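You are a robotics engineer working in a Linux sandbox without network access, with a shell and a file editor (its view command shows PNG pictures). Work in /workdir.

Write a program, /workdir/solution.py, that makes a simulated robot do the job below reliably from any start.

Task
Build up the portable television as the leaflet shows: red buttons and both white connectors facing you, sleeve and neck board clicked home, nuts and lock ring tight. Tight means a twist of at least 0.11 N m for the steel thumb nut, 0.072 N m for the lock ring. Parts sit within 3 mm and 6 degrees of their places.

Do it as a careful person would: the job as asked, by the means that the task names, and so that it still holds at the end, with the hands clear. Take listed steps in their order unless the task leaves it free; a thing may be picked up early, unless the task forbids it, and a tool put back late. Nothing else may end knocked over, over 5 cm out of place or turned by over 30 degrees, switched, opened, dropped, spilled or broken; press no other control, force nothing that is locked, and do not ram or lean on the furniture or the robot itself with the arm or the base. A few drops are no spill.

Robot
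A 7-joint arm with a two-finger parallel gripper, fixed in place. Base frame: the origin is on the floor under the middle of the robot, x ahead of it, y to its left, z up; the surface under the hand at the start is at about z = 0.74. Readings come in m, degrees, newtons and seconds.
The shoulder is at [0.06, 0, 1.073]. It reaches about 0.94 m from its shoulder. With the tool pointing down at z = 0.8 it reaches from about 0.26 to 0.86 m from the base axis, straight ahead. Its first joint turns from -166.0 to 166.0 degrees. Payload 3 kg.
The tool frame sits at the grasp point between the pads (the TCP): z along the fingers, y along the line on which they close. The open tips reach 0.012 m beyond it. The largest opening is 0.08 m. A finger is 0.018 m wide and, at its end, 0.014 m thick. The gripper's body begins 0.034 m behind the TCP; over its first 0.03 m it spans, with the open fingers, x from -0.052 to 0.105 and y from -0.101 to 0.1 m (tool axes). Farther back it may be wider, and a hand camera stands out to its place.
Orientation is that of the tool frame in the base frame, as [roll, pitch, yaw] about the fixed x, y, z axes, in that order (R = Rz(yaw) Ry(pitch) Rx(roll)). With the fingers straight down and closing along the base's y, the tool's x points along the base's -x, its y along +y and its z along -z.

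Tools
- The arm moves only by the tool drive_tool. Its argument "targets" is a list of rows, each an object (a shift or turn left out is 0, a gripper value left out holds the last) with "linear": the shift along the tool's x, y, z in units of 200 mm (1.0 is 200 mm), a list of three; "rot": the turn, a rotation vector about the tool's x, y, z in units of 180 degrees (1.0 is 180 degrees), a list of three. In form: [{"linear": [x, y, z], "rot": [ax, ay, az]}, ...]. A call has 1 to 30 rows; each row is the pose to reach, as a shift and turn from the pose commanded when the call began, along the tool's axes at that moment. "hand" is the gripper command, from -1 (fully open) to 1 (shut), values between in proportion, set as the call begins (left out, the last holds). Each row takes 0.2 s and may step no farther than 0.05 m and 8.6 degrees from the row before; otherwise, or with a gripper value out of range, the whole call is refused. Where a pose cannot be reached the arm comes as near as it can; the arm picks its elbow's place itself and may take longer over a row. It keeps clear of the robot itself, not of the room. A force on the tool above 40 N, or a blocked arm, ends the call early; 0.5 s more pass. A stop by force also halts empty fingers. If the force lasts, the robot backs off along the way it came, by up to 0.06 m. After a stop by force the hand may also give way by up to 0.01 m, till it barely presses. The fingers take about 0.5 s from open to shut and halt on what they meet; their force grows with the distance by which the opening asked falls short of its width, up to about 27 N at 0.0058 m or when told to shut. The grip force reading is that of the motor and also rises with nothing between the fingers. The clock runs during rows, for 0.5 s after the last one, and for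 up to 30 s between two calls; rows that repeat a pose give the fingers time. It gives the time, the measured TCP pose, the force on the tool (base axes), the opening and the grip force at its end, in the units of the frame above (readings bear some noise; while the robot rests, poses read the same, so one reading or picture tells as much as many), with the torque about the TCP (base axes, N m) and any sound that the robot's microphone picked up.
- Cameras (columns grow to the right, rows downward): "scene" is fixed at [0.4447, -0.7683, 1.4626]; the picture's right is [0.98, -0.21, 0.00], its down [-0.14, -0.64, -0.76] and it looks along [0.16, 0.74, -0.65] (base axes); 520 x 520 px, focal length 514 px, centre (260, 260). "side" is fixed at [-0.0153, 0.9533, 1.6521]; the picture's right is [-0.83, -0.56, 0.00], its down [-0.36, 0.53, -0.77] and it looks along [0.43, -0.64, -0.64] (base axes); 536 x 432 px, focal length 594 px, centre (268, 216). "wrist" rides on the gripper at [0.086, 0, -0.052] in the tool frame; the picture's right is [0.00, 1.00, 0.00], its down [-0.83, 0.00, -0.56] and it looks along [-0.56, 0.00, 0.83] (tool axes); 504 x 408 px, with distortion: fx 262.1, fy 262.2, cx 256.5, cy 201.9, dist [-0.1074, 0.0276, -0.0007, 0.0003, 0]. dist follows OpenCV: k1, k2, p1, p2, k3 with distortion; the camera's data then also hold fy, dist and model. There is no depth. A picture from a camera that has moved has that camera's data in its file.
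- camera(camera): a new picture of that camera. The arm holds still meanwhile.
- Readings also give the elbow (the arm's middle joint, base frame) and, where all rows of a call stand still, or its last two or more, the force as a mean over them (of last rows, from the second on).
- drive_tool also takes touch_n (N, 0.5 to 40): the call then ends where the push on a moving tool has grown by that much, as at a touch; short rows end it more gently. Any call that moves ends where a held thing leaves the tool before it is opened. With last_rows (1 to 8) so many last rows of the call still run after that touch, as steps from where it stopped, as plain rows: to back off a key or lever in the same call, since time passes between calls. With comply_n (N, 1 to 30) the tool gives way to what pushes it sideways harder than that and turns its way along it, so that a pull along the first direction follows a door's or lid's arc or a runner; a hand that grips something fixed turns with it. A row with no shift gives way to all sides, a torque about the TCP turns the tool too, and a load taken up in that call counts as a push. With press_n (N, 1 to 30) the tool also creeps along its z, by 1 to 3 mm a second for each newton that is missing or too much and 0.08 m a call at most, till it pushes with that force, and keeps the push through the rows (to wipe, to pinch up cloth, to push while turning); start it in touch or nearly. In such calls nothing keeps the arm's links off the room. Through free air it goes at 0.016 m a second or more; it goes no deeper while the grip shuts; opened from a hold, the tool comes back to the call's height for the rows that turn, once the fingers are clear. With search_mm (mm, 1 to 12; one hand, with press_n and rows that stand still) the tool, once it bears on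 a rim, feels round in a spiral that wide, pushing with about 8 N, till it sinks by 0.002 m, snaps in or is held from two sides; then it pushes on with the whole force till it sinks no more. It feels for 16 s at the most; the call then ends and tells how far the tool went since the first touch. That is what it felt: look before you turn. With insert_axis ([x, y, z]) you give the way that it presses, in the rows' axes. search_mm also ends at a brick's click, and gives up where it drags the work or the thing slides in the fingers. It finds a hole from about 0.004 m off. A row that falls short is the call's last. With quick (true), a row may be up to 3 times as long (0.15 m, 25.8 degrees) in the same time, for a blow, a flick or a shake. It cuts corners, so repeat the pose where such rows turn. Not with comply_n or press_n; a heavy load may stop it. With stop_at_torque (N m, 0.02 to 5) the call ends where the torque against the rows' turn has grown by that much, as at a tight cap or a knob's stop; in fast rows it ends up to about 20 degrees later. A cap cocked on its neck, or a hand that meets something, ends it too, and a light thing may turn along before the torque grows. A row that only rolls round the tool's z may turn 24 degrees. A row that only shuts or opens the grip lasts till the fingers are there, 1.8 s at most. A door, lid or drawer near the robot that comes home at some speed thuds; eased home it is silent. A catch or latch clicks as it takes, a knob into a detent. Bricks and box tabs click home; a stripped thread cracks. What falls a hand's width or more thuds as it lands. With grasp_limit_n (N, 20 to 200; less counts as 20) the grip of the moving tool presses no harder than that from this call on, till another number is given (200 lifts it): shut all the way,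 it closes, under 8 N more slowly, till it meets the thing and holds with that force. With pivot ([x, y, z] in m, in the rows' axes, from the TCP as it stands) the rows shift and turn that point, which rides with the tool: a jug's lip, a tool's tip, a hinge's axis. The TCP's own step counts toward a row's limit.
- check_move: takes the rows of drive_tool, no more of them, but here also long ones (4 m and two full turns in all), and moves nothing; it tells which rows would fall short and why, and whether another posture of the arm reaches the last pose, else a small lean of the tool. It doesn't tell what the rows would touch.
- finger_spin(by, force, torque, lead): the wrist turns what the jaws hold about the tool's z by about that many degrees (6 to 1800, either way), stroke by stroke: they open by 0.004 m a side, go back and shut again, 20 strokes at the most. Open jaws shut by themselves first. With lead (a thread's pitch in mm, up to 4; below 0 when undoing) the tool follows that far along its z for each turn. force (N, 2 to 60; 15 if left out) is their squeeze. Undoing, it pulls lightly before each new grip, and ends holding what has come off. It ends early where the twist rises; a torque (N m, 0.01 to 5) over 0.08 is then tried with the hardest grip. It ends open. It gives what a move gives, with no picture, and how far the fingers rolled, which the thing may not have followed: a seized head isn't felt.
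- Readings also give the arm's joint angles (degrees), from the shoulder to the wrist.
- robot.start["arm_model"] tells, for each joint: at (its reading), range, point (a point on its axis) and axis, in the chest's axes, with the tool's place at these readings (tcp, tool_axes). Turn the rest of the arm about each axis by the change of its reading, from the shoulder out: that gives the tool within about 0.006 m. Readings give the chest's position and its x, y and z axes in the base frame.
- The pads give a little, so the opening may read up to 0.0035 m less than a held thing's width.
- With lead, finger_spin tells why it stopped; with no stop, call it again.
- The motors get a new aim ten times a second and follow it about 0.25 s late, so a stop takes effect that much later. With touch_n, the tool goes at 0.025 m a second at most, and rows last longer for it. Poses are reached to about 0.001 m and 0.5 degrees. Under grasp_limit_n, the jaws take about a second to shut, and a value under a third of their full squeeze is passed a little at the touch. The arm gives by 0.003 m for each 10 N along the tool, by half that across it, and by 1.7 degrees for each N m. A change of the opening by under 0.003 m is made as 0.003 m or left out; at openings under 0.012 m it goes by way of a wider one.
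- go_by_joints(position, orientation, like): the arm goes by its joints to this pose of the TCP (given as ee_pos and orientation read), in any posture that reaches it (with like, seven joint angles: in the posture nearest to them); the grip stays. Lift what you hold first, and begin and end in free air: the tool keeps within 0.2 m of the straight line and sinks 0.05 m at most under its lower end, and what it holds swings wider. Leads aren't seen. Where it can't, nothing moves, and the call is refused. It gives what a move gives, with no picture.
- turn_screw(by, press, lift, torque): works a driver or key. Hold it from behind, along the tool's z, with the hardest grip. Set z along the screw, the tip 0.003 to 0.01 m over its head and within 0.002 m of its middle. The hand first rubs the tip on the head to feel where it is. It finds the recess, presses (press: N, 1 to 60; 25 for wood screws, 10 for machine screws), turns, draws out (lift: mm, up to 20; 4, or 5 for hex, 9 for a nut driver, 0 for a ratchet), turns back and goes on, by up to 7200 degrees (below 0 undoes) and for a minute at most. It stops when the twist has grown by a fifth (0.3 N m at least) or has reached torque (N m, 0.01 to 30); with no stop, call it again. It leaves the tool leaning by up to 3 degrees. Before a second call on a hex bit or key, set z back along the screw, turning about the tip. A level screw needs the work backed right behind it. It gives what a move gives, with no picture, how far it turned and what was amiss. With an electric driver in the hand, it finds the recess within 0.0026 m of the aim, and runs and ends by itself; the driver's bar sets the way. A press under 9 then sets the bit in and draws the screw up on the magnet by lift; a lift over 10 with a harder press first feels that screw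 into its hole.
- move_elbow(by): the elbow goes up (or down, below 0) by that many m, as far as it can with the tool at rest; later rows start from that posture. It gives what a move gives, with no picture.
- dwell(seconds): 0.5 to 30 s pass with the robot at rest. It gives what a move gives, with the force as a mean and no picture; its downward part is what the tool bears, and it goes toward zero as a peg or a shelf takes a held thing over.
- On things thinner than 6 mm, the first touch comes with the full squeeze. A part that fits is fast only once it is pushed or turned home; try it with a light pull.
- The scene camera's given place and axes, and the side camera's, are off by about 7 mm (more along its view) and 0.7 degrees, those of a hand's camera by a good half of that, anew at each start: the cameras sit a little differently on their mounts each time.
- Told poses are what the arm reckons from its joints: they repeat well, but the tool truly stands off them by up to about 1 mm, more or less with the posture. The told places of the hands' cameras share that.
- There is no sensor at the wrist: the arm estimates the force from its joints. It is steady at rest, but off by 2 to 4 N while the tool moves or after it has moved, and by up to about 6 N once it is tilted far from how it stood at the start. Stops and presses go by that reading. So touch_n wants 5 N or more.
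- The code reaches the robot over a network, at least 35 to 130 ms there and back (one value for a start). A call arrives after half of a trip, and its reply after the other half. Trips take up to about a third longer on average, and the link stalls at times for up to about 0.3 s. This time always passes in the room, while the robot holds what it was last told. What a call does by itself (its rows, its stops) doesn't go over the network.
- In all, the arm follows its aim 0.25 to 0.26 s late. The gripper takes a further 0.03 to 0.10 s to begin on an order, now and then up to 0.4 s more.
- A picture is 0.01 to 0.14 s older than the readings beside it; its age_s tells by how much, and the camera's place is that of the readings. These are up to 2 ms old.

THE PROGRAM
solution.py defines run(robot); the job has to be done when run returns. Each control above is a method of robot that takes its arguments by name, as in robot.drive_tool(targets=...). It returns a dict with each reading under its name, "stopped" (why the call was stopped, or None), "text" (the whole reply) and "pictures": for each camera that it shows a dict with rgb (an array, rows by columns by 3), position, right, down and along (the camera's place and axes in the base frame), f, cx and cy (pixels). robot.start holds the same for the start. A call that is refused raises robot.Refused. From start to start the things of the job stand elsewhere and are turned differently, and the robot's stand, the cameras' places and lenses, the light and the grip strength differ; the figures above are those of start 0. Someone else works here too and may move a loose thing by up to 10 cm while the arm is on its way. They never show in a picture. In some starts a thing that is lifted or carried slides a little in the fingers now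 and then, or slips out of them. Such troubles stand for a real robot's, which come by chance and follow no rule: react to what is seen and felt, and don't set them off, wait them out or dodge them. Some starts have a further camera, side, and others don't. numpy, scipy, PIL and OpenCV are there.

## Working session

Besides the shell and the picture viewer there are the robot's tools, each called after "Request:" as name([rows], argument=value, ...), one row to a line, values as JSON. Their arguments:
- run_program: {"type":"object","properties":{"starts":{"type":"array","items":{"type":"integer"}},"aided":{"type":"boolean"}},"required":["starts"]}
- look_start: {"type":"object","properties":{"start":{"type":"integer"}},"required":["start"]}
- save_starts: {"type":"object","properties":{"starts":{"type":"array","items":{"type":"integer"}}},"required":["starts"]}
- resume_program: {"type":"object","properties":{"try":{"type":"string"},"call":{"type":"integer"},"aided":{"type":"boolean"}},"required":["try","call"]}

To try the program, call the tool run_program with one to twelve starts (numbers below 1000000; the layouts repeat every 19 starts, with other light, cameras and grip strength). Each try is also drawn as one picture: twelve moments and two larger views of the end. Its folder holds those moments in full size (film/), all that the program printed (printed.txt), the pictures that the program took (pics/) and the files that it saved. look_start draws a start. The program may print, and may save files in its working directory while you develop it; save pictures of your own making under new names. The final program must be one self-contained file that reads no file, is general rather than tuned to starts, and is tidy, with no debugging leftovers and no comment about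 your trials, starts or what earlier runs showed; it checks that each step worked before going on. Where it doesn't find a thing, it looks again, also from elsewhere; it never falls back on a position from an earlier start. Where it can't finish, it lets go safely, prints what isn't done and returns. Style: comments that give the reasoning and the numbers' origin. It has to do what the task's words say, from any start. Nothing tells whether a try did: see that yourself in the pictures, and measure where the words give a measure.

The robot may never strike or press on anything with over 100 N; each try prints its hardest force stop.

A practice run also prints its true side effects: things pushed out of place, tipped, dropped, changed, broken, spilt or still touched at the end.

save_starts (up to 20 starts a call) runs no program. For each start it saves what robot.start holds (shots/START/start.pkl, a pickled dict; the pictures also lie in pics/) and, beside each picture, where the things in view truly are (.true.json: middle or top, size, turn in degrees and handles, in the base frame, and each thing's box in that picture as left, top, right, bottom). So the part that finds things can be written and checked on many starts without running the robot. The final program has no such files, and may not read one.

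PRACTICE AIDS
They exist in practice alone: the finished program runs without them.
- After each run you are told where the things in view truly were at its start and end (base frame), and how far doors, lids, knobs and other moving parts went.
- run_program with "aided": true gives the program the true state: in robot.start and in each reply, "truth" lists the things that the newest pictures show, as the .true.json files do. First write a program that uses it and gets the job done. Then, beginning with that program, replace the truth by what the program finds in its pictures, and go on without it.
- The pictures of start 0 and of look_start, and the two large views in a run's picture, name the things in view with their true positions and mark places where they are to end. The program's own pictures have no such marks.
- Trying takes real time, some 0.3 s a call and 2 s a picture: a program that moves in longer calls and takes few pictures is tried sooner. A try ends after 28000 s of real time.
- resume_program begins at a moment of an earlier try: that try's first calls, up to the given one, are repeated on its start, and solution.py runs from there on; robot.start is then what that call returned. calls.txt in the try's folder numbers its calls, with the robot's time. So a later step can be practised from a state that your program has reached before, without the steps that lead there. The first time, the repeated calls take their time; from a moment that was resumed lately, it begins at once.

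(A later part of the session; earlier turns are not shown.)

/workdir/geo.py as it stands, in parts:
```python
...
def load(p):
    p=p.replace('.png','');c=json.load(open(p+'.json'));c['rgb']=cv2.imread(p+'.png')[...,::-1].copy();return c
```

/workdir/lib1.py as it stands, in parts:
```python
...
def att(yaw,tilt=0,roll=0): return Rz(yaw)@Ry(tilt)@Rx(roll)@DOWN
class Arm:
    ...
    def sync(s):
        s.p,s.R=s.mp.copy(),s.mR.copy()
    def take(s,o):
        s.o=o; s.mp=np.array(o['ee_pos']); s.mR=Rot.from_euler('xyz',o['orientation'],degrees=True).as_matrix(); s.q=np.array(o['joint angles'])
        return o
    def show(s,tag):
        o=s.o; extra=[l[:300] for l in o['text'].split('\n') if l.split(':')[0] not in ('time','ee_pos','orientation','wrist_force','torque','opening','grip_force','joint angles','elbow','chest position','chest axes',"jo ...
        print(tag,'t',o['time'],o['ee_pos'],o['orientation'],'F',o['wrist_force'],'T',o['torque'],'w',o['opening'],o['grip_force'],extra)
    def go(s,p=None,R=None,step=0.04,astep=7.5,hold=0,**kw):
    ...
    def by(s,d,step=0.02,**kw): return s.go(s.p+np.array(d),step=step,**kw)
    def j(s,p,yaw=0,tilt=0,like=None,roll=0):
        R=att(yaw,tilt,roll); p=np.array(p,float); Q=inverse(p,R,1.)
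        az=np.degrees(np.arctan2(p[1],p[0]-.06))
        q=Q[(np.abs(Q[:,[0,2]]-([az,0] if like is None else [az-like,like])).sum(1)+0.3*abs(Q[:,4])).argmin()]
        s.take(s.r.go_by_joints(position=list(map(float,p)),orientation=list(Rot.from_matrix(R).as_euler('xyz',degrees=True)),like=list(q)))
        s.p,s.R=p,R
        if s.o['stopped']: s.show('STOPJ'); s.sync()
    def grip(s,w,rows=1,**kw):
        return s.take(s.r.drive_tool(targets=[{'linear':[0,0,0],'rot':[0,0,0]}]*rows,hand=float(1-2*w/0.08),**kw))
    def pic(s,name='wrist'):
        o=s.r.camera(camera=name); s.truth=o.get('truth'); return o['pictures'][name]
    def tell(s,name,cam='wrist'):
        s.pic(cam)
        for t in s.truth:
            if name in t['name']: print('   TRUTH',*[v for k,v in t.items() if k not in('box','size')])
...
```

```bash
cd /workdir && cat kin.py && cat geo.py && cat ba.py && cat meas.py && ls runs && cat runs/011_start11/printed.txt | head -60
```

```text
SHOULDER=np.array([0.06,0,1.073])
LIMITS=np.array([[-164,164],[-99,99],[-164,164],[6,174],[-164,164],[-33,179],[-209,119.]])
UPPER,FORE,CRANK,WRIST,TOOL=0.316,0.384,0.0825,0.088,0.207
def dot(a,b): return (a*b).sum(-1,keepdims=True)
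def turn(v,axis,deg):
    a=np.radians(deg)[...,None]; return v*np.cos(a)+np.cross(axis,v)*np.sin(a)
def angle(a,b,axis): return np.degrees(np.arctan2(dot(np.cross(a,b),axis),dot(a,b)))[...,0]
def forward(q):
    q=np.asarray(q,float); z=np.broadcast_to(UP,q.shape[:-1]+(3,))
    a2=turn(np.array([0,1.,0]),z,q[...,0]); a3=turn(z,a2,q[...,1]); a4=turn(a2,a3,q[...,2]); a5=turn(a3,a4,q[...,3])
    E=SHOULDER+UPPER*a3+CRANK*np.cross(a4,a3); W=E+FORE*a5-CRANK*np.cross(a4,a5)
    a6=turn(a4,a5,q[...,4]); tz=turn(a5,a6,q[...,5]); ty=turn(a6,tz,q[...,6])
    return W+WRIST*np.cross(tz,a6)+TOOL*tz,np.stack([np.cross(ty,tz),ty,tz],-1),E,W,a5,a6
def inverse(p,R,step=3.):
    z=R[:,2]; f=p-TOOL*z-SHOULDER
    q7=angle(np.cross(f,z),R[:,1],z)+np.arange(-180,180,step); q7=(q7+225)%360-225
    a6=turn(R[:,1],z,-q7); u=np.cross(z,a6); d=f-WRIST*u
    l1,l2=np.hypot(UPPER,CRANK),np.hypot(FORE,CRANK)
    out=[]
    with np.errstate(invalid='ignore'):
        q4=np.arctan2(CRANK,UPPER)+np.arctan2(CRANK,FORE)+np.arccos((dot(d,d)-l1**2-l2**2)/(2*l1*l2))
        A=FORE+UPPER*np.cos(q4)+CRANK*np.sin(q4); B=CRANK*(np.cos(q4)-1)-UPPER*np.sin(q4)
        for sign in (-1,1):
            q6=np.arctan2(dot(d,u),dot(d,z))+sign*np.arccos(A/np.hypot(dot(d,u),dot(d,z)))
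            a5=np.cos(q6)*z+np.sin(q6)*u; x5=(d-A*a5)/B; a4=np.cross(a5,x5); a3=np.cos(q4)*a5-np.sin(q4)*x5
            for side in (1,-1):
                q1=np.arctan2(side*a3[:,1],side*a3[:,0]); a2=np.c_[-np.sin(q1),np.cos(q1),0*q1]
                out.append(np.c_[np.degrees(np.c_[q1,side*np.arccos(a3[:,2])]),angle(a2,a4,a3),np.degrees(q4),angle(a4,a6,a5),np.degrees(q6),q7])
        q=np.concatenate(out)
        return q[((q>LIMITS[:,0]+2)&(q<LIMITS[:,1]-2)).all(1)]
def track(q,p,R,n=10,w=np.ones(7)):
    q=np.array(q,float); p0,R0=forward(q)[:2]; rv=Rot.from_matrix(R@R0.T).as_rotvec()
    for k in list(range(1,n+1))+[n,n]:
        P,Rs=forward(np.vstack([q,q+np.eye(7)*0.01]))[:2]
        J=np.c_[P[1:]-P[0],Rot.from_matrix(Rs[1:]@Rs[0].T).as_rotvec()].T/0.01
        e=np.r_[p0+(p-p0)*k/n-P[0],(Rot.from_rotvec(rv*k/n)*Rot.from_matrix(R0@Rs[0].T)).as_rotvec()]
        q=q+w*(np.linalg.pinv(J*w)@e)
    return q
import numpy as np, cv2, json, pickle
def ray(c,u,v):
    if 'dist' in c:
        K=np.array([[c['f'],0,c['cx']],[0,c['fy'],c['cy']],[0,0,1.]])
        x,y=cv2.undistortPointsIter(np.array([[[u,v]]],float),K,np.array(c['dist'],float),None,None,(3,50,1e-9))[0,0]
    else: x,y=(u-c['cx'])/c['f'],(v-c['cy'])/c['f']
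    d=x*np.array(c['right'])+y*np.array(c['down'])+np.array(c['along'])
    return d/np.linalg.norm(d)
def onz(c,u,v,z):
    d=ray(c,u,v); p=np.array(c['position']); return p+d*(z-p[2])/d[2]
def tri(obs):
    A=np.zeros((3,3));b=np.zeros(3)
    for c,u,v in obs:
        d=ray(c,u,v);M=np.eye(3)-np.outer(d,d);A+=M;b+=M@np.array(c['position'])
    return np.linalg.solve(A,b)
def proj(c,P):
    P=np.asarray(P,float)-np.array(c['position'])
    z=P@np.array(c['along']);x=P@np.array(c['right'])/z;y=P@np.array(c['down'])/z
    if 'dist' in c:
        k1,k2,p1,p2,k3=c['dist'];r2=x*x+y*y;g=1+k1*r2+k2*r2*r2+k3*r2**3
        x,y=x*g+2*p1*x*y+p2*(r2+2*x*x),y*g+p1*(r2+2*y*y)+2*p2*x*y
    return np.stack([c['cx']+c['f']*x,c['cy']+c.get('fy',c['f'])*y],-1)
def load(p):
    p=p.replace('.png','');c=json.load(open(p+'.json'));c['rgb']=cv2.imread(p+'.png')[...,::-1].copy();return c
from geo import *
import glob,sys,itertools,time
from scipy.spatial.transform import Rotation as Rot
from scipy.optimize import least_squares
np.set_printoptions(precision=3,suppress=True,linewidth=150)
def und(c,uv):
    K=np.array([[c['f'],0,c['cx']],[0,c['fy'],c['cy']],[0,0,1.]])
    n=cv2.undistortPointsIter(np.asarray(uv,float).reshape(-1,1,2),K,np.array(c['dist'],float),None,None,(3,30,1e-9))[:,0]
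    return np.c_[n,np.ones(len(n))]
def axes(c):
    R=np.array([c['right'],c['down'],c['along']]).T; U,_,V=np.linalg.svd(R); return U@V
def fmask():
    m=np.full((408,504),255,np.uint8)
    cv2.fillPoly(m,[np.array([[85,255],[175,255],[175,385],[120,408],[0,408],[0,335]]),np.array([[325,255],[430,255],[504,335],[504,408],[380,408],[325,385]])],0)
    m[385:]=0
    return m
def feats(c):
    g=cv2.cvtColor(c['rgb'],cv2.COLOR_RGB2GRAY)
    s=cv2.SIFT_create(1500,contrastThreshold=0.015,enable_precise_upscale=True)
    k,d=s.detectAndCompute(g,fmask())
    d=np.sqrt(d/d.sum(1,keepdims=True))
    return und(c,[p.pt for p in k]),d,np.array([p.size for p in k])
def matches(cs):
    F=[feats(c) for c in cs]; out=[]
    for i,j in itertools.combinations(range(len(cs)),2):
        S=F[i][1]@F[j][1].T; b=S.argmax(1); d=np.sqrt(np.maximum(0,2-2*np.sort(S,1)[:,-2:]))
        ok=(d[:,1]<0.8*d[:,0])&(S.argmax(0)[b]==np.arange(len(b)))
        for a in np.nonzero(ok)[0]: out.append((i,j,*F[i][0][a],*F[j][0][b[a]],F[i][2][a]+F[j][2][b[a]]))
    return np.array(out)
def resid(x,M,Rs,Ps,extra=None):
    dR=Rot.from_rotvec(np.radians(x[3:6])).as_matrix()
    R=Rs@dR; P=Ps+Rs@(x[:3]/1000)
    if extra is not None: P=P+extra/1000
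    i,j=M[:,0].astype(int),M[:,1].astype(int)
    a=np.einsum('nij,nj->ni',R[i],M[:,2:5]); b=np.einsum('nij,nj->ni',R[j],M[:,5:8])
    n=np.cross(a,b); nn=np.linalg.norm(n,axis=1); w=P[j]-P[i]
    ta=np.einsum('ni,ni->n',np.cross(w,b),n)/nn**2; tb=np.einsum('ni,ni->n',np.cross(w,a),n)/nn**2
    gap=np.einsum('ni,ni->n',w,n)/nn
    X=(P[i]+a*ta[:,None]+P[j]+b*tb[:,None])/2
    return gap/np.hypot(ta,tb)*262,X,ta,tb,nn
def calib(cs,verbose=True):
    Rs=np.array([axes(c) for c in cs]); Ps=np.array([c['position'] for c in cs])
    M=matches(cs); x=np.zeros(6)
    for gate,fs in ((15,3),(4,1),(1.5,0.4),(1.2,0.3)):
        r,X,ta,tb,nn=resid(x,M,Rs,Ps)
        ok=(abs(r)<gate)&(ta>0.05)&(tb>0.05)&(X[:,2]>0.72)&(X[:,2]<1.05)&(nn>0.1)&(M[:,8]<12)
        s=least_squares(lambda x:resid(x,M[ok],Rs,Ps)[0],x,loss='cauchy',f_scale=fs); x=s.x
        r=resid(x,M[ok],Rs,Ps)[0]
    if verbose: print(ok.sum(),'x',x,'med',np.median(abs(r)).round(3),'sd',np.sqrt(np.diag(np.linalg.inv(s.jac.T@s.jac)))*0.4)
    return x,M[ok],Rs,Ps
def fix(c,x):
    c=dict(c);R=axes(c);c['position']=np.array(c['position'])+R@(np.array(x[:3])/1000);R=R@Rot.from_rotvec(np.radians(x[3:6])).as_matrix()
    c['right'],c['down'],c['along']=R.T;return c
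if __name__=='__main__':
    fs=sorted(glob.glob(sys.argv[1]+'/pics/*wrist.png'));cs=[load(f) for f in fs]
    calib(cs[:9]);calib(cs[9:]); x,M,Rs,Ps=calib(cs)
    r,X,*_=resid(x,M,Rs,Ps)
    h,e=np.histogram(X[:,2],np.arange(0.73,0.77,0.001));print(list(zip(e.round(3).tolist(),h.tolist())))
    n=len(cs)
    s=least_squares(lambda y:np.r_[resid(y[:6],M,Rs,Ps,y[6:].reshape(n,3))[0],y[6:]*0.6],np.r_[x,np.zeros(3*n)],loss='cauchy',f_scale=0.4)
    print(s.x[:6],np.median(abs(s.fun[:len(M)])));print(np.c_[Ps,s.x[6:].reshape(n,3)])
from ba import *
X11=[2.45,-2.2,2.1,0.156,0.19,-0.2]
def L(run,n,x=X11): return fix(load(f'runs/{run}/pics/{n:03d}_wrist'),x)
def plane(c,o,eu,ev,w,h,s,grid=0.005,gain=1.0,lab=('',''),txt=''):
    """picture resampled on the plane o+u*eu+v*ev, u right, v up; ticks in mm"""
    u,v=np.meshgrid(np.arange(-w/2,w/2,s),np.arange(h/2,-h/2,-s))
    P=np.array(o)+u[...,None]*np.array(eu)+v[...,None]*np.array(ev)
    q=proj(c,P).astype(np.float32)
    im=cv2.remap(c['rgb'][...,::-1],q[...,0],q[...,1],cv2.INTER_CUBIC)
    im=(255*(im/255.)**(1/gain)).astype(np.uint8)
    ov=im.copy()
    for k in range(-100,101):
        a=int(round((k*grid+w/2)/s)); b=int(round((h/2-k*grid)/s)); col=(0,255,255) if k%2==0 else (0,160,160)
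        if k==0: col=(0,0,255)
        cv2.line(ov,(a,0),(a,im.shape[0]),col,1); cv2.line(ov,(0,b),(im.shape[1],b),col,1)
    im=cv2.addWeighted(im,0.75,ov,0.25,0)
    for k in range(-100,101,2):
        a=int(round((k*grid+w/2)/s)); b=int(round((h/2-k*grid)/s))
        cv2.putText(im,f'{k*grid*1000:.0f}',(a+1,10),0,0.33,(255,255,255),1); cv2.putText(im,f'{k*grid*1000:.0f}',(0,b-1),0,0.33,(255,255,255),1)
    cv2.putText(im,txt,(25,26),0,0.45,(0,255,255),1)
    return im
def top(c,o,w,h,s,**k): return plane(c,o,[1,0,0],[0,1,0],w,h,s,**k)
002_start4
003_start0
004_start11
006_start23
007_start11
008_start11
009_start11
010_start11
011_start11
   TRUTH oval speaker [0.723, 0.158, 0.754] -171.0 0 [0.74, 0.768]
   TRUTH oval speaker [0.813, 0.164, 0.754] -169.0 0 [0.74, 0.768]
   TRUTH oval speaker [0.813, 0.164, 0.754] -169.0 0 [0.74, 0.768]
above t 39.7 [0.6248, -0.2247, 0.7881] [180.0, 0.2, -90.1] F [-1.0, 0.1, -1.0] T [0.16, -0.08, 0.26] w 0.0 22.7 []
down t 41.8 [0.6251, -0.2246, 0.7682] [-180.0, 0.2, -90.2] F [-0.3, 1.2, -1.3] T [-0.22, -0.17, 0.26] w 0.0 23.0 []
   TRUTH oval speaker [0.813, 0.164, 0.754] -169.0 0 [0.74, 0.768]
   TRUTH oval speaker [0.813, 0.164, 0.754] -169.0 0 [0.74, 0.768]
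nut t 48.4 [0.6367, -0.2969, 0.7568] [-180.0, 0.3, -90.2] F [1.1, 1.6, 0.7] T [-0.2, 0.15, 0.14] w 0.0172 29.3 []
down t 53.2 [0.575, -0.2249, 0.7755] [-179.8, 0.0, -65.1] F [0.4, 0.4, -2.2] T [-0.11, -0.04, 0.04] w 0.0172 29.2 ["stopped in row 4: the force on the tool changed by as much as was asked; the commanded pose now lies on the row's line, as far along as the tool got"]
   TRUTH steel thumb nut [0.575, -0.225, 0.767] 59.0 0 [0.759, 0.775]
   TRUTH steel thumb nut [0.77, -0.213, 0.748] -143.0 0 [0.74, 0.756]
spin t 59.9 [0.5749, -0.2246, 0.7753] [-179.8, 0.1, -145.0] F [-1.0, -2.0, 0.2] T [0.26, 0.1, 0.15] w 0.0284 0.1 ['fingers rolled: 80.0', 'strokes: 2']
   TRUTH steel thumb nut [0.575, -0.225, 0.767] -21.0 0 [0.759, 0.775]
   TRUTH steel thumb nut [0.77, -0.213, 0.748] -143.0 0 [0.74, 0.756]
spin t 69.7 [0.5751, -0.2251, 0.7753] [179.6, 0.0, -145.1] F [-2.1, -0.9, -1.5] T [0.17, -0.13, 0.11] w 0.0279 0.0 ['fingers rolled: 80.0', 'strokes: 2']
   TRUTH steel thumb nut [0.576, -0.225, 0.766] -104.0 0 [0.758, 0.774]
   TRUTH steel thumb nut [0.77, -0.213, 0.748] -143.0 0 [0.74, 0.756]
spin t 79.6 [0.5751, -0.2252, 0.7757] [-179.9, -0.1, -144.7] F [0.4, 1.2, -1.7] T [-0.01, 0.1, 0.17] w 0.0279 0.1 ['fingers rolled: 80.0', 'strokes: 2']
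   TRUTH steel thumb nut [0.576, -0.225, 0.766] 178.0 0 [0.758, 0.774]
   TRUTH steel thumb nut [0.77, -0.213, 0.748] -143.0 0 [0.74, 0.756]
spin t 89.7 [0.5759, -0.225, 0.7755] [-180.0, 0.1, -145.2] F [-2.3, 0.8, -1.4] T [0.0, -0.23, 0.18] w 0.0279 0.1 ['fingers rolled: 80.0', 'strokes: 2']
   TRUTH steel thumb nut [0.576, -0.225, 0.766] 105.0 0 [0.758, 0.774]
   TRUTH steel thumb nut [0.77, -0.213, 0.748] -143.0 0 [0.74, 0.756]
spin t 100.0 [0.5761, -0.2241, 0.7753] [-179.8, 0.0, -145.1] F [-1.6, -1.7, -2.2] T [0.2, -0.12, 0.23] w 0.0279 0.3 ['fingers rolled: 80.0', 'strokes: 2']
   TRUTH steel thumb nut [0.576, -0.225, 0.766] 33.0 0 [0.758, 0.774]
   TRUTH steel thumb nut [0.77, -0.213, 0.748] -143.0 0 [0.74, 0.756]
spin t 109.8 [0.575, -0.2251, 0.7755] [179.9, -0.1, -144.9] F [-0.5, 1.8, -1.9] T [-0.02, -0.12, 0.25] w 0.0279 0.0 ['fingers rolled: 80.0', 'strokes: 2']
   TRUTH steel thumb nut [0.576, -0.225, 0.766] -38.0 0 [0.758, 0.774]
   TRUTH steel thumb nut [0.77, -0.213, 0.748] -143.0 0 [0.74, 0.756]
spin t 119.9 [0.5752, -0.2249, 0.7747] [179.8, 0.1, -145.2] F [-1.6, 1.2, -1.5] T [-0.08, -0.17, 0.26] w 0.0279 0.1 ['fingers rolled: 80.0', 'strokes: 2']
   TRUTH steel thumb nut [0.576, -0.225, 0.766] -110.0 0 [0.758, 0.774]
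   TRUTH steel thumb nut [0.77, -0.213, 0.748] -143.0 0 [0.74, 0.756]
spin t 129.7 [0.5747, -0.2253, 0.7748] [-180.0, -0.2, -144.9] F [-0.3, 0.2, -0.2] T [0.03, -0.05, 0.35] w 0.0281 0.1 ['fingers rolled: 80.0', 'strokes: 2']
   TRUTH steel thumb nut [0.576, -0.225, 0.765] 171.0 0 [0.757, 0.773]
   TRUTH steel thumb nut [0.77, -0.213, 0.748] -143.0 0 [0.74, 0.756]
```

View /workdir/start0/pics/000_scene.png

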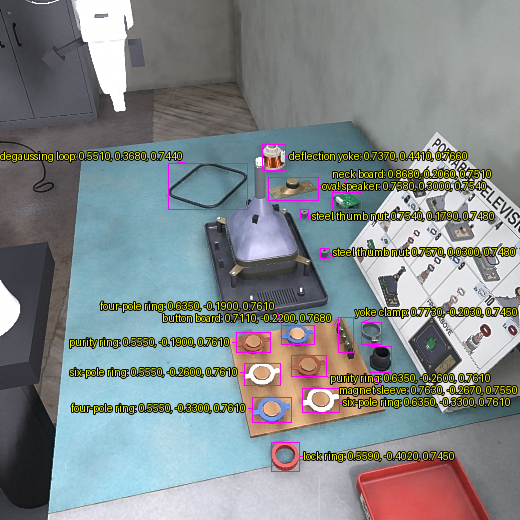

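```bash
cd /workdir && ls tmp runs/011_start11 runs/011_start11/pics shots/11 shots/11/pics && cat runs/010_start11/calls.txt | cut -c1-200 && cat shots/11/pics/000_scene.true.json | python3 -c "
import json,sys
d=json.load(sys.stdin)
for t in (d if isinstance(d,list) else d['things']): print(t)"
```

```text
runs/011_start11:
calls.txt
film
film.png
pics
printed.txt
solution.py

runs/011_start11/pics:
027_wrist.json
027_wrist.png
034_wrist.json
034_wrist.png
040_wrist.json
040_wrist.png
042_wrist.json
042_wrist.png
046_wrist.json
046_wrist.png
050_wrist.json
050_wrist.png
057_wrist.json
057_wrist.png
060_wrist.json
060_wrist.png
064_wrist.json
064_wrist.png
068_wrist.json
068_wrist.png
072_wrist.json
072_wrist.png
076_wrist.json
076_wrist.png
080_wrist.json
080_wrist.png
084_wrist.json
084_wrist.png
088_wrist.json
088_wrist.png

shots/11:
pics
start.pkl

shots/11/pics:
000_scene.json
000_scene.png
000_scene.true.json
000_side.json
000_side.png
000_side.true.json
000_wrist.json
000_wrist.png
000_wrist.true.json

tmp:
a.png
b.png
l.png
leaf_003_wrist.png
leaf_006_wrist.png
leaf_008_wrist.png
leaf_010_wrist.png
leaf_012_wrist.png
leaf_014_wrist.png
leaf_017_wrist.png
leaf_019_wrist.png
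leaf_021_wrist.png
m1.png
m2.png
m3.png
1 2.3 s go_by_joints
2 4.1 s go_by_joints
3 5.1 s drive_tool
4 7.0 s drive_tool
5 7.1 s camera
6 8.9 s drive_tool
7 9.0 s camera
8 11.5 s go_by_joints
9 13.1 s go_by_joints
10 14.2 s go_by_joints
11 15.0 s drive_tool
12 15.0 s camera
13 17.0 s drive_tool
14 17.1 s camera
15 17.9 s drive_tool
16 18.9 s drive_tool
17 20.0 s drive_tool
18 20.1 s camera
19 21.9 s drive_tool
20 24.2 s go_by_joints
21 26.1 s drive_tool
22 26.9 s drive_tool
23 28.0 s drive_tool
24 29.8 s drive_tool
25 29.9 s camera
26 31.7 s drive_tool
27 35.1 s go_by_joints
28 37.1 s drive_tool
29 37.9 s drive_tool
30 38.0 s camera
31 40.0 s drive_tool
32 40.1 s camera
33 41.1 s drive_tool
34 42.5 s drive_tool
35 42.6 s camera
36 43.6 s go_by_joints
37 44.6 s drive_tool
38 45.6 s drive_tool
39 45.7 s camera
40 46.7 s drive_tool
41 46.8 s camera
42 48.0 s drive_tool
43 49.3 s go_by_joints
44 50.1 s drive_tool
45 50.2 s camera
46 51.5 s drive_tool
47 51.6 s camera
48 57.4 s finger_spin
49 57.5 s camera
{'name': 'oval speaker', 'centre': [0.723, 0.158, 0.754], 'size': [0.05, 0.118, 0.028], 'yaw': -171.0, 'tilt': 0, 'foot_top_z': [0.74, 0.768], 'box': [179, 185, 226, 210]}
{'name': 'button board', 'centre': [0.711, -0.37, 0.768], 'size': [0.06, 0.009, 0.04], 'yaw': -90.0, 'tilt': 1, 'foot_top_z': [0.748, 0.788], 'box': [330, 314, 354, 348]}
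{'name': 'degaussing loop', 'centre': [0.54, 0.203, 0.744], 'size': [0.19, 0.156, 0.011], 'yaw': 99.0, 'tilt': 0, 'foot_top_z': [0.738, 0.75], 'box': [77, 187, 167, 243]}
{'name': 'deflection yoke', 'centre': [0.711, 0.295, 0.766], 'size': [0.072, 0.072, 0.052], 'yaw': 142.0, 'tilt': 0, 'foot_top_z': [0.74, 0.792], 'box': [158, 154, 187, 183]}
{'name': 'yoke clamp', 'centre': [0.772, -0.141, 0.745], 'size': [0.044, 0.036, 0.01], 'yaw': 47.0, 'tilt': 0, 'foot_top_z': [0.74, 0.75], 'box': [283, 251, 300, 268]}
{'name': 'purity ring', 'centre': [0.635, -0.41, 0.761], 'size': [0.042, 0.06, 0.003], 'yaw': -90.0, 'tilt': 0, 'foot_top_z': [0.76, 0.763], 'box': [302, 360, 334, 382]}
{'name': 'purity ring', 'centre': [0.555, -0.34, 0.761], 'size': [0.042, 0.06, 0.003], 'yaw': -90.0, 'tilt': 0, 'foot_top_z': [0.76, 0.763], 'box': [237, 353, 270, 374]}
{'name': 'four-pole ring', 'centre': [0.555, -0.48, 0.761], 'size': [0.042, 0.06, 0.003], 'yaw': -90.0, 'tilt': 0, 'foot_top_z': [0.76, 0.763], 'box': [286, 414, 321, 440]}
{'name': 'four-pole ring', 'centre': [0.635, -0.34, 0.761], 'size': [0.042, 0.06, 0.003], 'yaw': -90.0, 'tilt': 0, 'foot_top_z': [0.76, 0.763], 'box': [278, 333, 309, 353]}
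{'name': 'six-pole ring', 'centre': [0.555, -0.41, 0.761], 'size': [0.042, 0.06, 0.003], 'yaw': -90.0, 'tilt': 0, 'foot_top_z': [0.76, 0.763], 'box': [260, 382, 294, 405]}
{'name': 'six-pole ring', 'centre': [0.635, -0.48, 0.761], 'size': [0.042, 0.06, 0.003], 'yaw': -90.0, 'tilt': 0, 'foot_top_z': [0.76, 0.763], 'box': [329, 390, 363, 414]}
{'name': 'steel thumb nut', 'centre': [0.637, -0.297, 0.748], 'size': [0.018, 0.017, 0.016], 'yaw': 34.0, 'tilt': 0, 'foot_top_z': [0.74, 0.756], 'box': [275, 325, 285, 338]}
{'name': 'steel thumb nut', 'centre': [0.77, -0.213, 0.748], 'size': [0.018, 0.017, 0.016], 'yaw': -143.0, 'tilt': 0, 'foot_top_z': [0.74, 0.756], 'box': [307, 272, 317, 283]}
{'name': 'magnet sleeve', 'centre': [0.626, -0.538, 0.755], 'size': [0.038, 0.038, 0.03], 'yaw': 9.0, 'tilt': 0, 'foot_top_z': [0.74, 0.769], 'box': [352, 422, 378, 453]}
{'name': 'lock ring', 'centre': [0.763, -0.395, 0.745], 'size': [0.04, 0.04, 0.011], 'yaw': -57.0, 'tilt': 0, 'foot_top_z': [0.74, 0.751], 'box': [359, 328, 383, 350]}
{'name': 'neck board', 'centre': [0.79, -0.002, 0.751], 'size': [0.052, 0.052, 0.023], 'yaw': -43.0, 'tilt': 0, 'foot_top_z': [0.74, 0.763], 'box': [249, 211, 276, 228]}
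```

```bash
cd /workdir && cat >> lib1.py <<'EOF'
def where(a,name,cam='scene',near=None):
    a.pic(cam); L=[t for t in a.truth if name in t['name']]
    if near is not None: L.sort(key=lambda t:np.hypot(t['centre'][0]-near[0],t['centre'][1]-near[1]))
    return L[0] if L else None
EOF
cat > solution.py <<'EOF'
exec(open('/workdir/lib1.py').read())
N=np.array([0.625,-0.08,0])
def run(robot):
    a=Arm(robot)
    for k in range(3):
        t=where(a,'speaker'); x,y,_=t['centre']
        a.j([x,y,0.83],t["yaw"]+180,0); a.go([x,y,0.80],hand=-0.3); a.go([x,y,0.78])
        t=where(a,'speaker','wrist')
        if np.hypot(t['centre'][0]-x,t['centre'][1]-y)<0.002: break
        a.by([0,0,0.05])
    a.go([x,y,0.767])
    a.grip(0,grasp_limit_n=200); a.by([0,0,0.05],0.01); a.tell('speaker')
    a.go([0.70,0.158,1.05]); a.j([0.625,-0.225,1.05],90,0,like=25); a.go([0.625,-0.225,0.80]); a.go([0.625,-0.225,0.788]); a.tell('speaker'); a.show('above')
    a.by([0,0,-0.02],0.003,touch_n=6); a.show('down'); a.tell('speaker')
    a.grip(0.045); a.by([0,0,0.06]); a.tell('speaker')
    a.j([0.637,-0.297,0.83],90,like=20); a.grip(0.03); a.go([0.637,-0.297,0.757]); a.pic(); a.grip(0); a.show('nut')
    a.by([0,0,0.05]); a.j([0.576,-0.225,0.81],115,like=25); a.go([0.576,-0.225,0.78])
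    a.by([0,0,-0.015],0.002,touch_n=6); a.show('down'); a.tell('nut')
    for k in range(4):
        a.take(robot.finger_spin(by=900,lead=0.8,torque=0.15)); a.show('spin'); a.sync(); a.tell('nut')
        a.go([0.576,-0.225,a.p[2]],att(115))
EOF
```

```text
(no output)
```

Request:
resume_program(try="010_start11", call=20, aided=true)

```text
start 11: the program ran to its end; ended at 135 s after 47 calls; force stops 0; side effects: pt nut0 is still touched; picture: runs/012_start11/film.png
truly, at the start (base frame, m): oval speaker middle [0.723, 0.158, 0.754], turned -171.0 degrees; button board middle [0.711, -0.37, 0.768], turned -90.0 degrees; degaussing loop middle [0.54, 0.203, 0.744], turned 99.0 degrees; deflection yoke middle [0.711, 0.295, 0.766], turned 142.0 degrees; yoke clamp middle [0.772, -0.141, 0.745], turned 47.0 degrees; purity ring middle [0.635, -0.41, 0.761], turned -90.0 degrees; purity ring middle [0.555, -0.34, 0.761], turned -90.0 degrees; four-pole ring middle [0.555, -0.48, 0.761], turned -90.0 degrees; four-pole ring middle [0.635, -0.34, 0.761], turned -90.0 degrees; six-pole ring middle [0.555, -0.41, 0.761], turned -90.0 degrees; six-pole ring middle [0.635, -0.48, 0.761], turned -90.0 degrees; steel thumb nut middle [0.637, -0.297, 0.748], turned 34.0 degrees; steel thumb nut middle [0.77, -0.213, 0.748], turned -143.0 degrees; magnet sleeve middle [0.626, -0.538, 0.755], turned 9.0 degrees; lock ring middle [0.763, -0.395, 0.745], turned -57.0 degrees; neck board middle [0.79, -0.002, 0.751], turned -43.0 degrees
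truly, at the end (base frame, m): oval speaker middle [0.621, -0.224, 0.766], turned -108.0 degrees; button board middle [0.589, -0.063, 0.763], turned -108.0 degrees; degaussing loop middle [0.54, 0.203, 0.744], turned 99.0 degrees; deflection yoke middle [0.711, 0.295, 0.766], turned 142.0 degrees; yoke clamp middle [0.779, -0.143, 0.745], turned 52.0 degrees; purity ring middle [0.635, -0.41, 0.761], turned -90.0 degrees; purity ring middle [0.555, -0.34, 0.761], turned -90.0 degrees; four-pole ring middle [0.555, -0.48, 0.761], turned -90.0 degrees; four-pole ring middle [0.635, -0.34, 0.761], turned -90.0 degrees; six-pole ring middle [0.555, -0.41, 0.761], turned -90.0 degrees; six-pole ring middle [0.635, -0.48, 0.761], turned -90.0 degrees; steel thumb nut middle [0.572, -0.209, 0.766], turned 93.0 degrees; steel thumb nut middle [0.77, -0.213, 0.748], turned -143.0 degrees; magnet sleeve middle [0.626, -0.538, 0.755], turned 9.0 degrees; lock ring middle [0.763, -0.395, 0.745], turned -57.0 degrees; neck board middle [0.82, -0.004, 0.751], turned -8.0 degrees
69.0 0 [0.79, 0.818]
   TRUTH oval speaker [0.625, -0.225, 0.775] -90.0 0 [0.761, 0.789]
above t 45.1 [0.6249, -0.2247, 0.7879] [-179.9, 0.1, -89.9] F [-1.1, 0.0, -2.4] T [0.07, -0.14, 0.1] w 0.0333 29.0 []
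down t 46.9 [0.6255, -0.225, 0.7788] [-179.9, 0.1, -90.0] F [-0.2, 0.5, -0.9] T [-0.15, 0.01, 0.11] w 0.0333 29.3 ["stopped in row 6: the force on the tool changed by as much as was asked; the commanded pose now lies on the row's line, as far along as the tool got"]
   TRUTH oval speaker [0.626, -0.225, 0.766] -90.0 0 [0.752, 0.78]
   TRUTH oval speaker [0.626, -0.225, 0.766] -90.0 0 [0.752, 0.78]
nut t 55.0 [0.6363, -0.2969, 0.7565] [-179.9, 0.1, -90.0] F [1.0, -0.6, -1.1] T [0.13, -0.06, 0.11] w 0.0172 29.2 []
down t 59.8 [0.5753, -0.225, 0.775] [-180.0, 0.0, -65.1] F [-0.9, -1.1, -0.6] T [0.15, 0.07, 0.19] w 0.0172 29.1 ["stopped in row 4: the force on the tool changed by as much as was asked; the commanded pose now lies on the row's line, as far along as the tool got"]
   TRUTH steel thumb nut [0.575, -0.225, 0.767] 58.0 0 [0.759, 0.775]
   TRUTH steel thumb nut [0.77, -0.213, 0.748] -143.0 0 [0.74, 0.756]
spin t 120.4 [0.577, -0.2097, 0.7811] [179.1, 0.9, 169.3] F [-0.4, 0.4, -2.0] T [0.01, -0.09, 0.36] w 0.0483 0.1 ['fingers rolled: 293.0', 'strokes: 9', 'stopped: the twist at the wrist rose to the torque asked for']
   TRUTH steel thumb nut [0.583, -0.211, 0.766] 133.0 0 [0.758, 0.774]
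   TRUTH steel thumb nut [0.77, -0.213, 0.748] -143.0 0 [0.74, 0.756]
spin t 128.0 [0.578, -0.2256, 0.7808] [-180.0, 0.0, -64.8] F [0.7, -0.6, -1.7] T [0.09, 0.32, 0.39] w 0.0 22.8 ['fingers rolled: 0.0', 'strokes: 0', 'stopped: the jaws are shut, and hold nothing']
   TRUTH steel thumb nut [0.572, -0.209, 0.766] 93.0 0 [0.758, 0.774]
   TRUTH steel thumb nut [0.77, -0.213, 0.748] -143.0 0 [0.74, 0.756]
spin t 131.0 [0.5765, -0.2262, 0.7812] [180.0, 0.0, -64.8] F [0.9, -0.8, -2.5] T [0.01, 0.33, 0.35] w 0.0 22.4 ['fingers rolled: 0.0', 'strokes: 0', 'stopped: the jaws are shut, and hold nothing']
   TRUTH steel thumb nut [0.572, -0.209, 0.766] 93.0 0 [0.758, 0.774]
   TRUTH steel thumb nut [0.77, -0.213, 0.748] -143.0 0 [0.74, 0.756]
spin t 133.9 [0.5765, -0.2261, 0.7813] [180.0, 0.0, -65.3] F [2.0, -0.4, -2.8] T [0.06, 0.33, 0.26] w 0.0 23.0 ['fingers rolled: 0.0', 'strokes: 0', 'stopped: the jaws are shut, and hold nothing']
   TRUTH steel thumb nut [0.572, -0.209, 0.766] 93.0 0 [0.758, 0.774]
   TRUTH steel thumb nut [0.77, -0.213, 0.748] -143.0 0 [0.74, 0.756]
```

View /workdir/runs/012_start11/film.png

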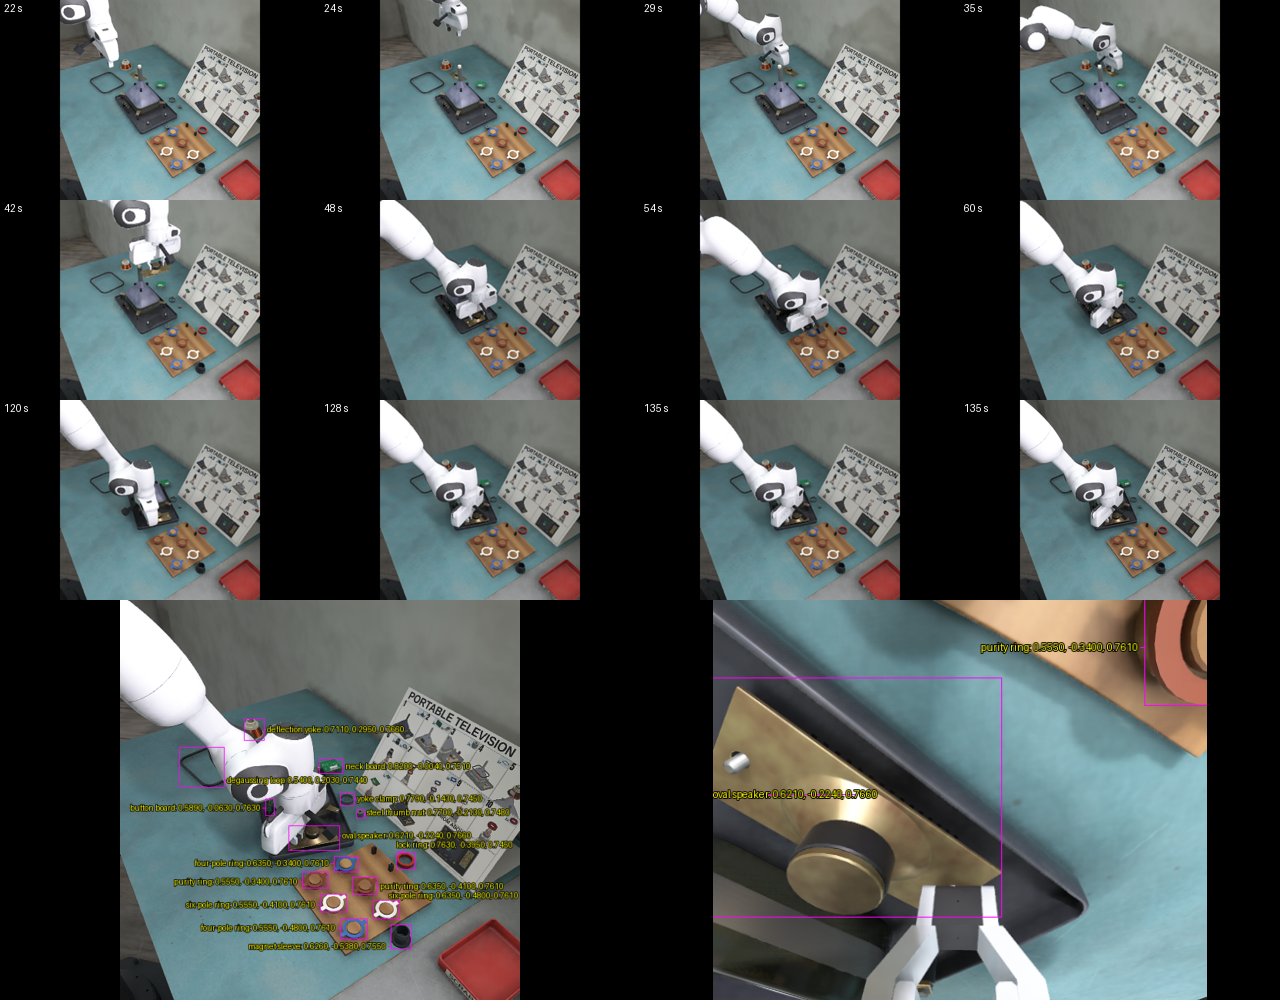

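```bash
cd /workdir && cat runs/012_start11/calls.txt | tail -28 | tr '\n' ';'; ls runs/012_start11/film; python3 -c "
import cv2;print(cv2.imread('runs/012_start11/film.png').shape)"
```

```text
40 45.2 s camera;41 46.9 s drive_tool;42 47.0 s camera;43 48.0 s drive_tool;44 49.1 s drive_tool;45 49.2 s camera;46 51.1 s go_by_joints;47 52.8 s drive_tool;48 54.0 s drive_tool;49 54.0 s camera;50 55.0 s drive_tool;51 56.2 s drive_tool;52 57.6 s go_by_joints;53 58.4 s drive_tool;54 59.8 s drive_tool;55 59.9 s camera;56 120.4 s finger_spin;57 120.5 s camera;58 124.4 s drive_tool;59 128.0 s finger_spin;60 128.1 s camera;61 128.9 s drive_tool;62 131.0 s finger_spin;63 131.1 s camera;64 131.9 s drive_tool;65 133.9 s finger_spin;66 134.0 s camera;67 134.8 s drive_tool;00_22s.png
01_24s.png
02_29s.png
03_35s.png
04_42s.png
05_48s.png
06_54s.png
07_60s.png
08_120s.png
09_128s.png
10_135s.png
11_135s.png
(1000, 1280, 3)
```

```bash
cd /workdir
cat > solution.py <<'EOF'
exec(open('/workdir/lib1.py').read())
N=np.array([0.625,-0.08,0])
def run(robot):
    a=Arm(robot)
    p=np.array([0.576,-0.225,0.7750])
    for k in range(48):
        a.grip(0)
        o=a.go(p,att(40),astep=15,stop_at_torque=0.15)
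        t=where(a,'nut','wrist',p)
        print(k,o['time'],o['ee_pos'],o['orientation'][2],o['wrist_force'],o['torque'],o['opening'],o['stopped'],o.get('sound'),t['centre'],t['yaw'],t['foot_top_z'])
        a.grip(0.026)
        p[2]=t['foot_top_z'][0]+0.016
        a.go(p,att(115),astep=8)
EOF
```

```text
(no output)
```

Request:
resume_program(try="012_start11", call=55, aided=true)

```text
start 11: the program ran to its end; ended at 349 s after 240 calls; force stops 0; side effects: pt set is still touched; pt nut0 is still touched; picture: runs/013_start11/film.png
truly, at the start (base frame, m): oval speaker middle [0.723, 0.158, 0.754], turned -171.0 degrees; button board middle [0.711, -0.37, 0.768], turned -90.0 degrees; degaussing loop middle [0.54, 0.203, 0.744], turned 99.0 degrees; deflection yoke middle [0.711, 0.295, 0.766], turned 142.0 degrees; yoke clamp middle [0.772, -0.141, 0.745], turned 47.0 degrees; purity ring middle [0.635, -0.41, 0.761], turned -90.0 degrees; purity ring middle [0.555, -0.34, 0.761], turned -90.0 degrees; four-pole ring middle [0.555, -0.48, 0.761], turned -90.0 degrees; four-pole ring middle [0.635, -0.34, 0.761], turned -90.0 degrees; six-pole ring middle [0.555, -0.41, 0.761], turned -90.0 degrees; six-pole ring middle [0.635, -0.48, 0.761], turned -90.0 degrees; steel thumb nut middle [0.637, -0.297, 0.748], turned 34.0 degrees; steel thumb nut middle [0.77, -0.213, 0.748], turned -143.0 degrees; magnet sleeve middle [0.626, -0.538, 0.755], turned 9.0 degrees; lock ring middle [0.763, -0.395, 0.745], turned -57.0 degrees; neck board middle [0.79, -0.002, 0.751], turned -43.0 degrees
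truly, at the end (base frame, m): oval speaker middle [0.631, -0.205, 0.766], turned -89.0 degrees; button board middle [0.549, -0.059, 0.763], turned -89.0 degrees; degaussing loop middle [0.54, 0.203, 0.744], turned 99.0 degrees; deflection yoke middle [0.711, 0.295, 0.766], turned 142.0 degrees; yoke clamp middle [0.772, -0.141, 0.745], turned 47.0 degrees; purity ring middle [0.635, -0.41, 0.761], turned -90.0 degrees; purity ring middle [0.555, -0.34, 0.761], turned -90.0 degrees; four-pole ring middle [0.555, -0.48, 0.761], turned -90.0 degrees; four-pole ring middle [0.635, -0.34, 0.761], turned -90.0 degrees; six-pole ring middle [0.555, -0.41, 0.761], turned -90.0 degrees; six-pole ring middle [0.635, -0.48, 0.761], turned -90.0 degrees; steel thumb nut middle [0.581, -0.206, 0.762], turned 25.0 degrees; steel thumb nut middle [0.77, -0.213, 0.748], turned -143.0 degrees; magnet sleeve middle [0.626, -0.538, 0.755], turned 9.0 degrees; lock ring middle [0.763, -0.395, 0.745], turned -57.0 degrees; neck board middle [0.79, -0.002, 0.751], turned -43.0 degrees
7] [0.07, 0.08, 0.22] 0.0165 stopped in row 4: the torque grew by the amount asked; the commanded pose is now the measured one None [0.575, -0.217, 0.762] 156.0 [0.754, 0.77]
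STOP t 297.7 [0.5735, -0.2255, 0.7712] [179.8, 0.1, -107.2] F [1.6, 0.2, -1.3] T [-0.02, 0.04, 0.25] w 0.0165 28.4 ['stopped in row 4: the torque grew by the amount asked; the commanded pose is now the measured one']
40 297.7 [0.5735, -0.2255, 0.7712] -107.2 [1.6, 0.2, -1.3] [-0.02, 0.04, 0.25] 0.0165 stopped in row 4: the torque grew by the amount asked; the commanded pose is now the measured one None [0.576, -0.216, 0.762] 111.0 [0.754, 0.77]
STOP t 302.9 [0.5729, -0.2285, 0.7713] [179.9, 0.1, -88.3] F [0.2, -2.1, -2.9] T [-0.11, 0.0, 0.02] w 0.0 22.6 ['stopped in row 3: the torque grew by the amount asked; the commanded pose is now the measured one']
41 302.9 [0.5729, -0.2285, 0.7713] -88.3 [0.2, -2.1, -2.9] [-0.11, 0.0, 0.02] 0.0 stopped in row 3: the torque grew by the amount asked; the commanded pose is now the measured one None [0.573, -0.211, 0.762] 80.0 [0.754, 0.77]
42 307.9 [0.5744, -0.2275, 0.7699] -140.5 [-3.0, -7.0, -1.5] [0.01, -0.19, 0.35] 0.0 None None [0.574, -0.204, 0.762] 125.0 [0.754, 0.77]
43 319.2 [0.5749, -0.2259, 0.7704] -141.0 [-2.5, -3.5, -2.6] [0.03, 0.15, 0.31] 0.0 None None [0.581, -0.205, 0.762] 36.0 [0.754, 0.77]
STOP t 325.9 [0.5764, -0.2242, 0.7715] [-179.5, -0.2, -76.7] F [0.0, -1.5, -0.2] T [0.17, 0.03, 0.15] w 0.0 22.6 ['stopped in row 3: the torque grew by the amount asked; the commanded pose is now the measured one']
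44 325.9 [0.5764, -0.2242, 0.7715] -76.7 [0.0, -1.5, -0.2] [0.17, 0.03, 0.15] 0.0 stopped in row 3: the torque grew by the amount asked; the commanded pose is now the measured one None [0.578, -0.205, 0.762] 30.0 [0.754, 0.77]
45 330.5 [0.5739, -0.2267, 0.7701] -140.6 [-3.9, -2.1, 0.8] [-0.05, 0.05, 0.17] 0.0 None None [0.578, -0.205, 0.762] 30.0 [0.754, 0.77]
STOP t 338.5 [0.5743, -0.2265, 0.7698] [179.7, -0.4, -133.1] F [-0.5, -0.3, -1.9] T [0.02, -0.01, 0.26] w 0.0 20.8 ['stopped in row 5: the torque grew by the amount asked; the commanded pose is now the measured one']
46 338.5 [0.5743, -0.2265, 0.7698] -133.1 [-0.5, -0.3, -1.9] [0.02, -0.01, 0.26] 0.0 stopped in row 5: the torque grew by the amount asked; the commanded pose is now the measured one None [0.579, -0.207, 0.762] 27.0 [0.754, 0.77]
47 344.5 [0.5747, -0.2264, 0.7698] -140.6 [-5.5, -2.9, -1.8] [-0.22, -0.14, 0.03] 0.0 None None [0.58, -0.206, 0.762] 26.0 [0.754, 0.77]
```

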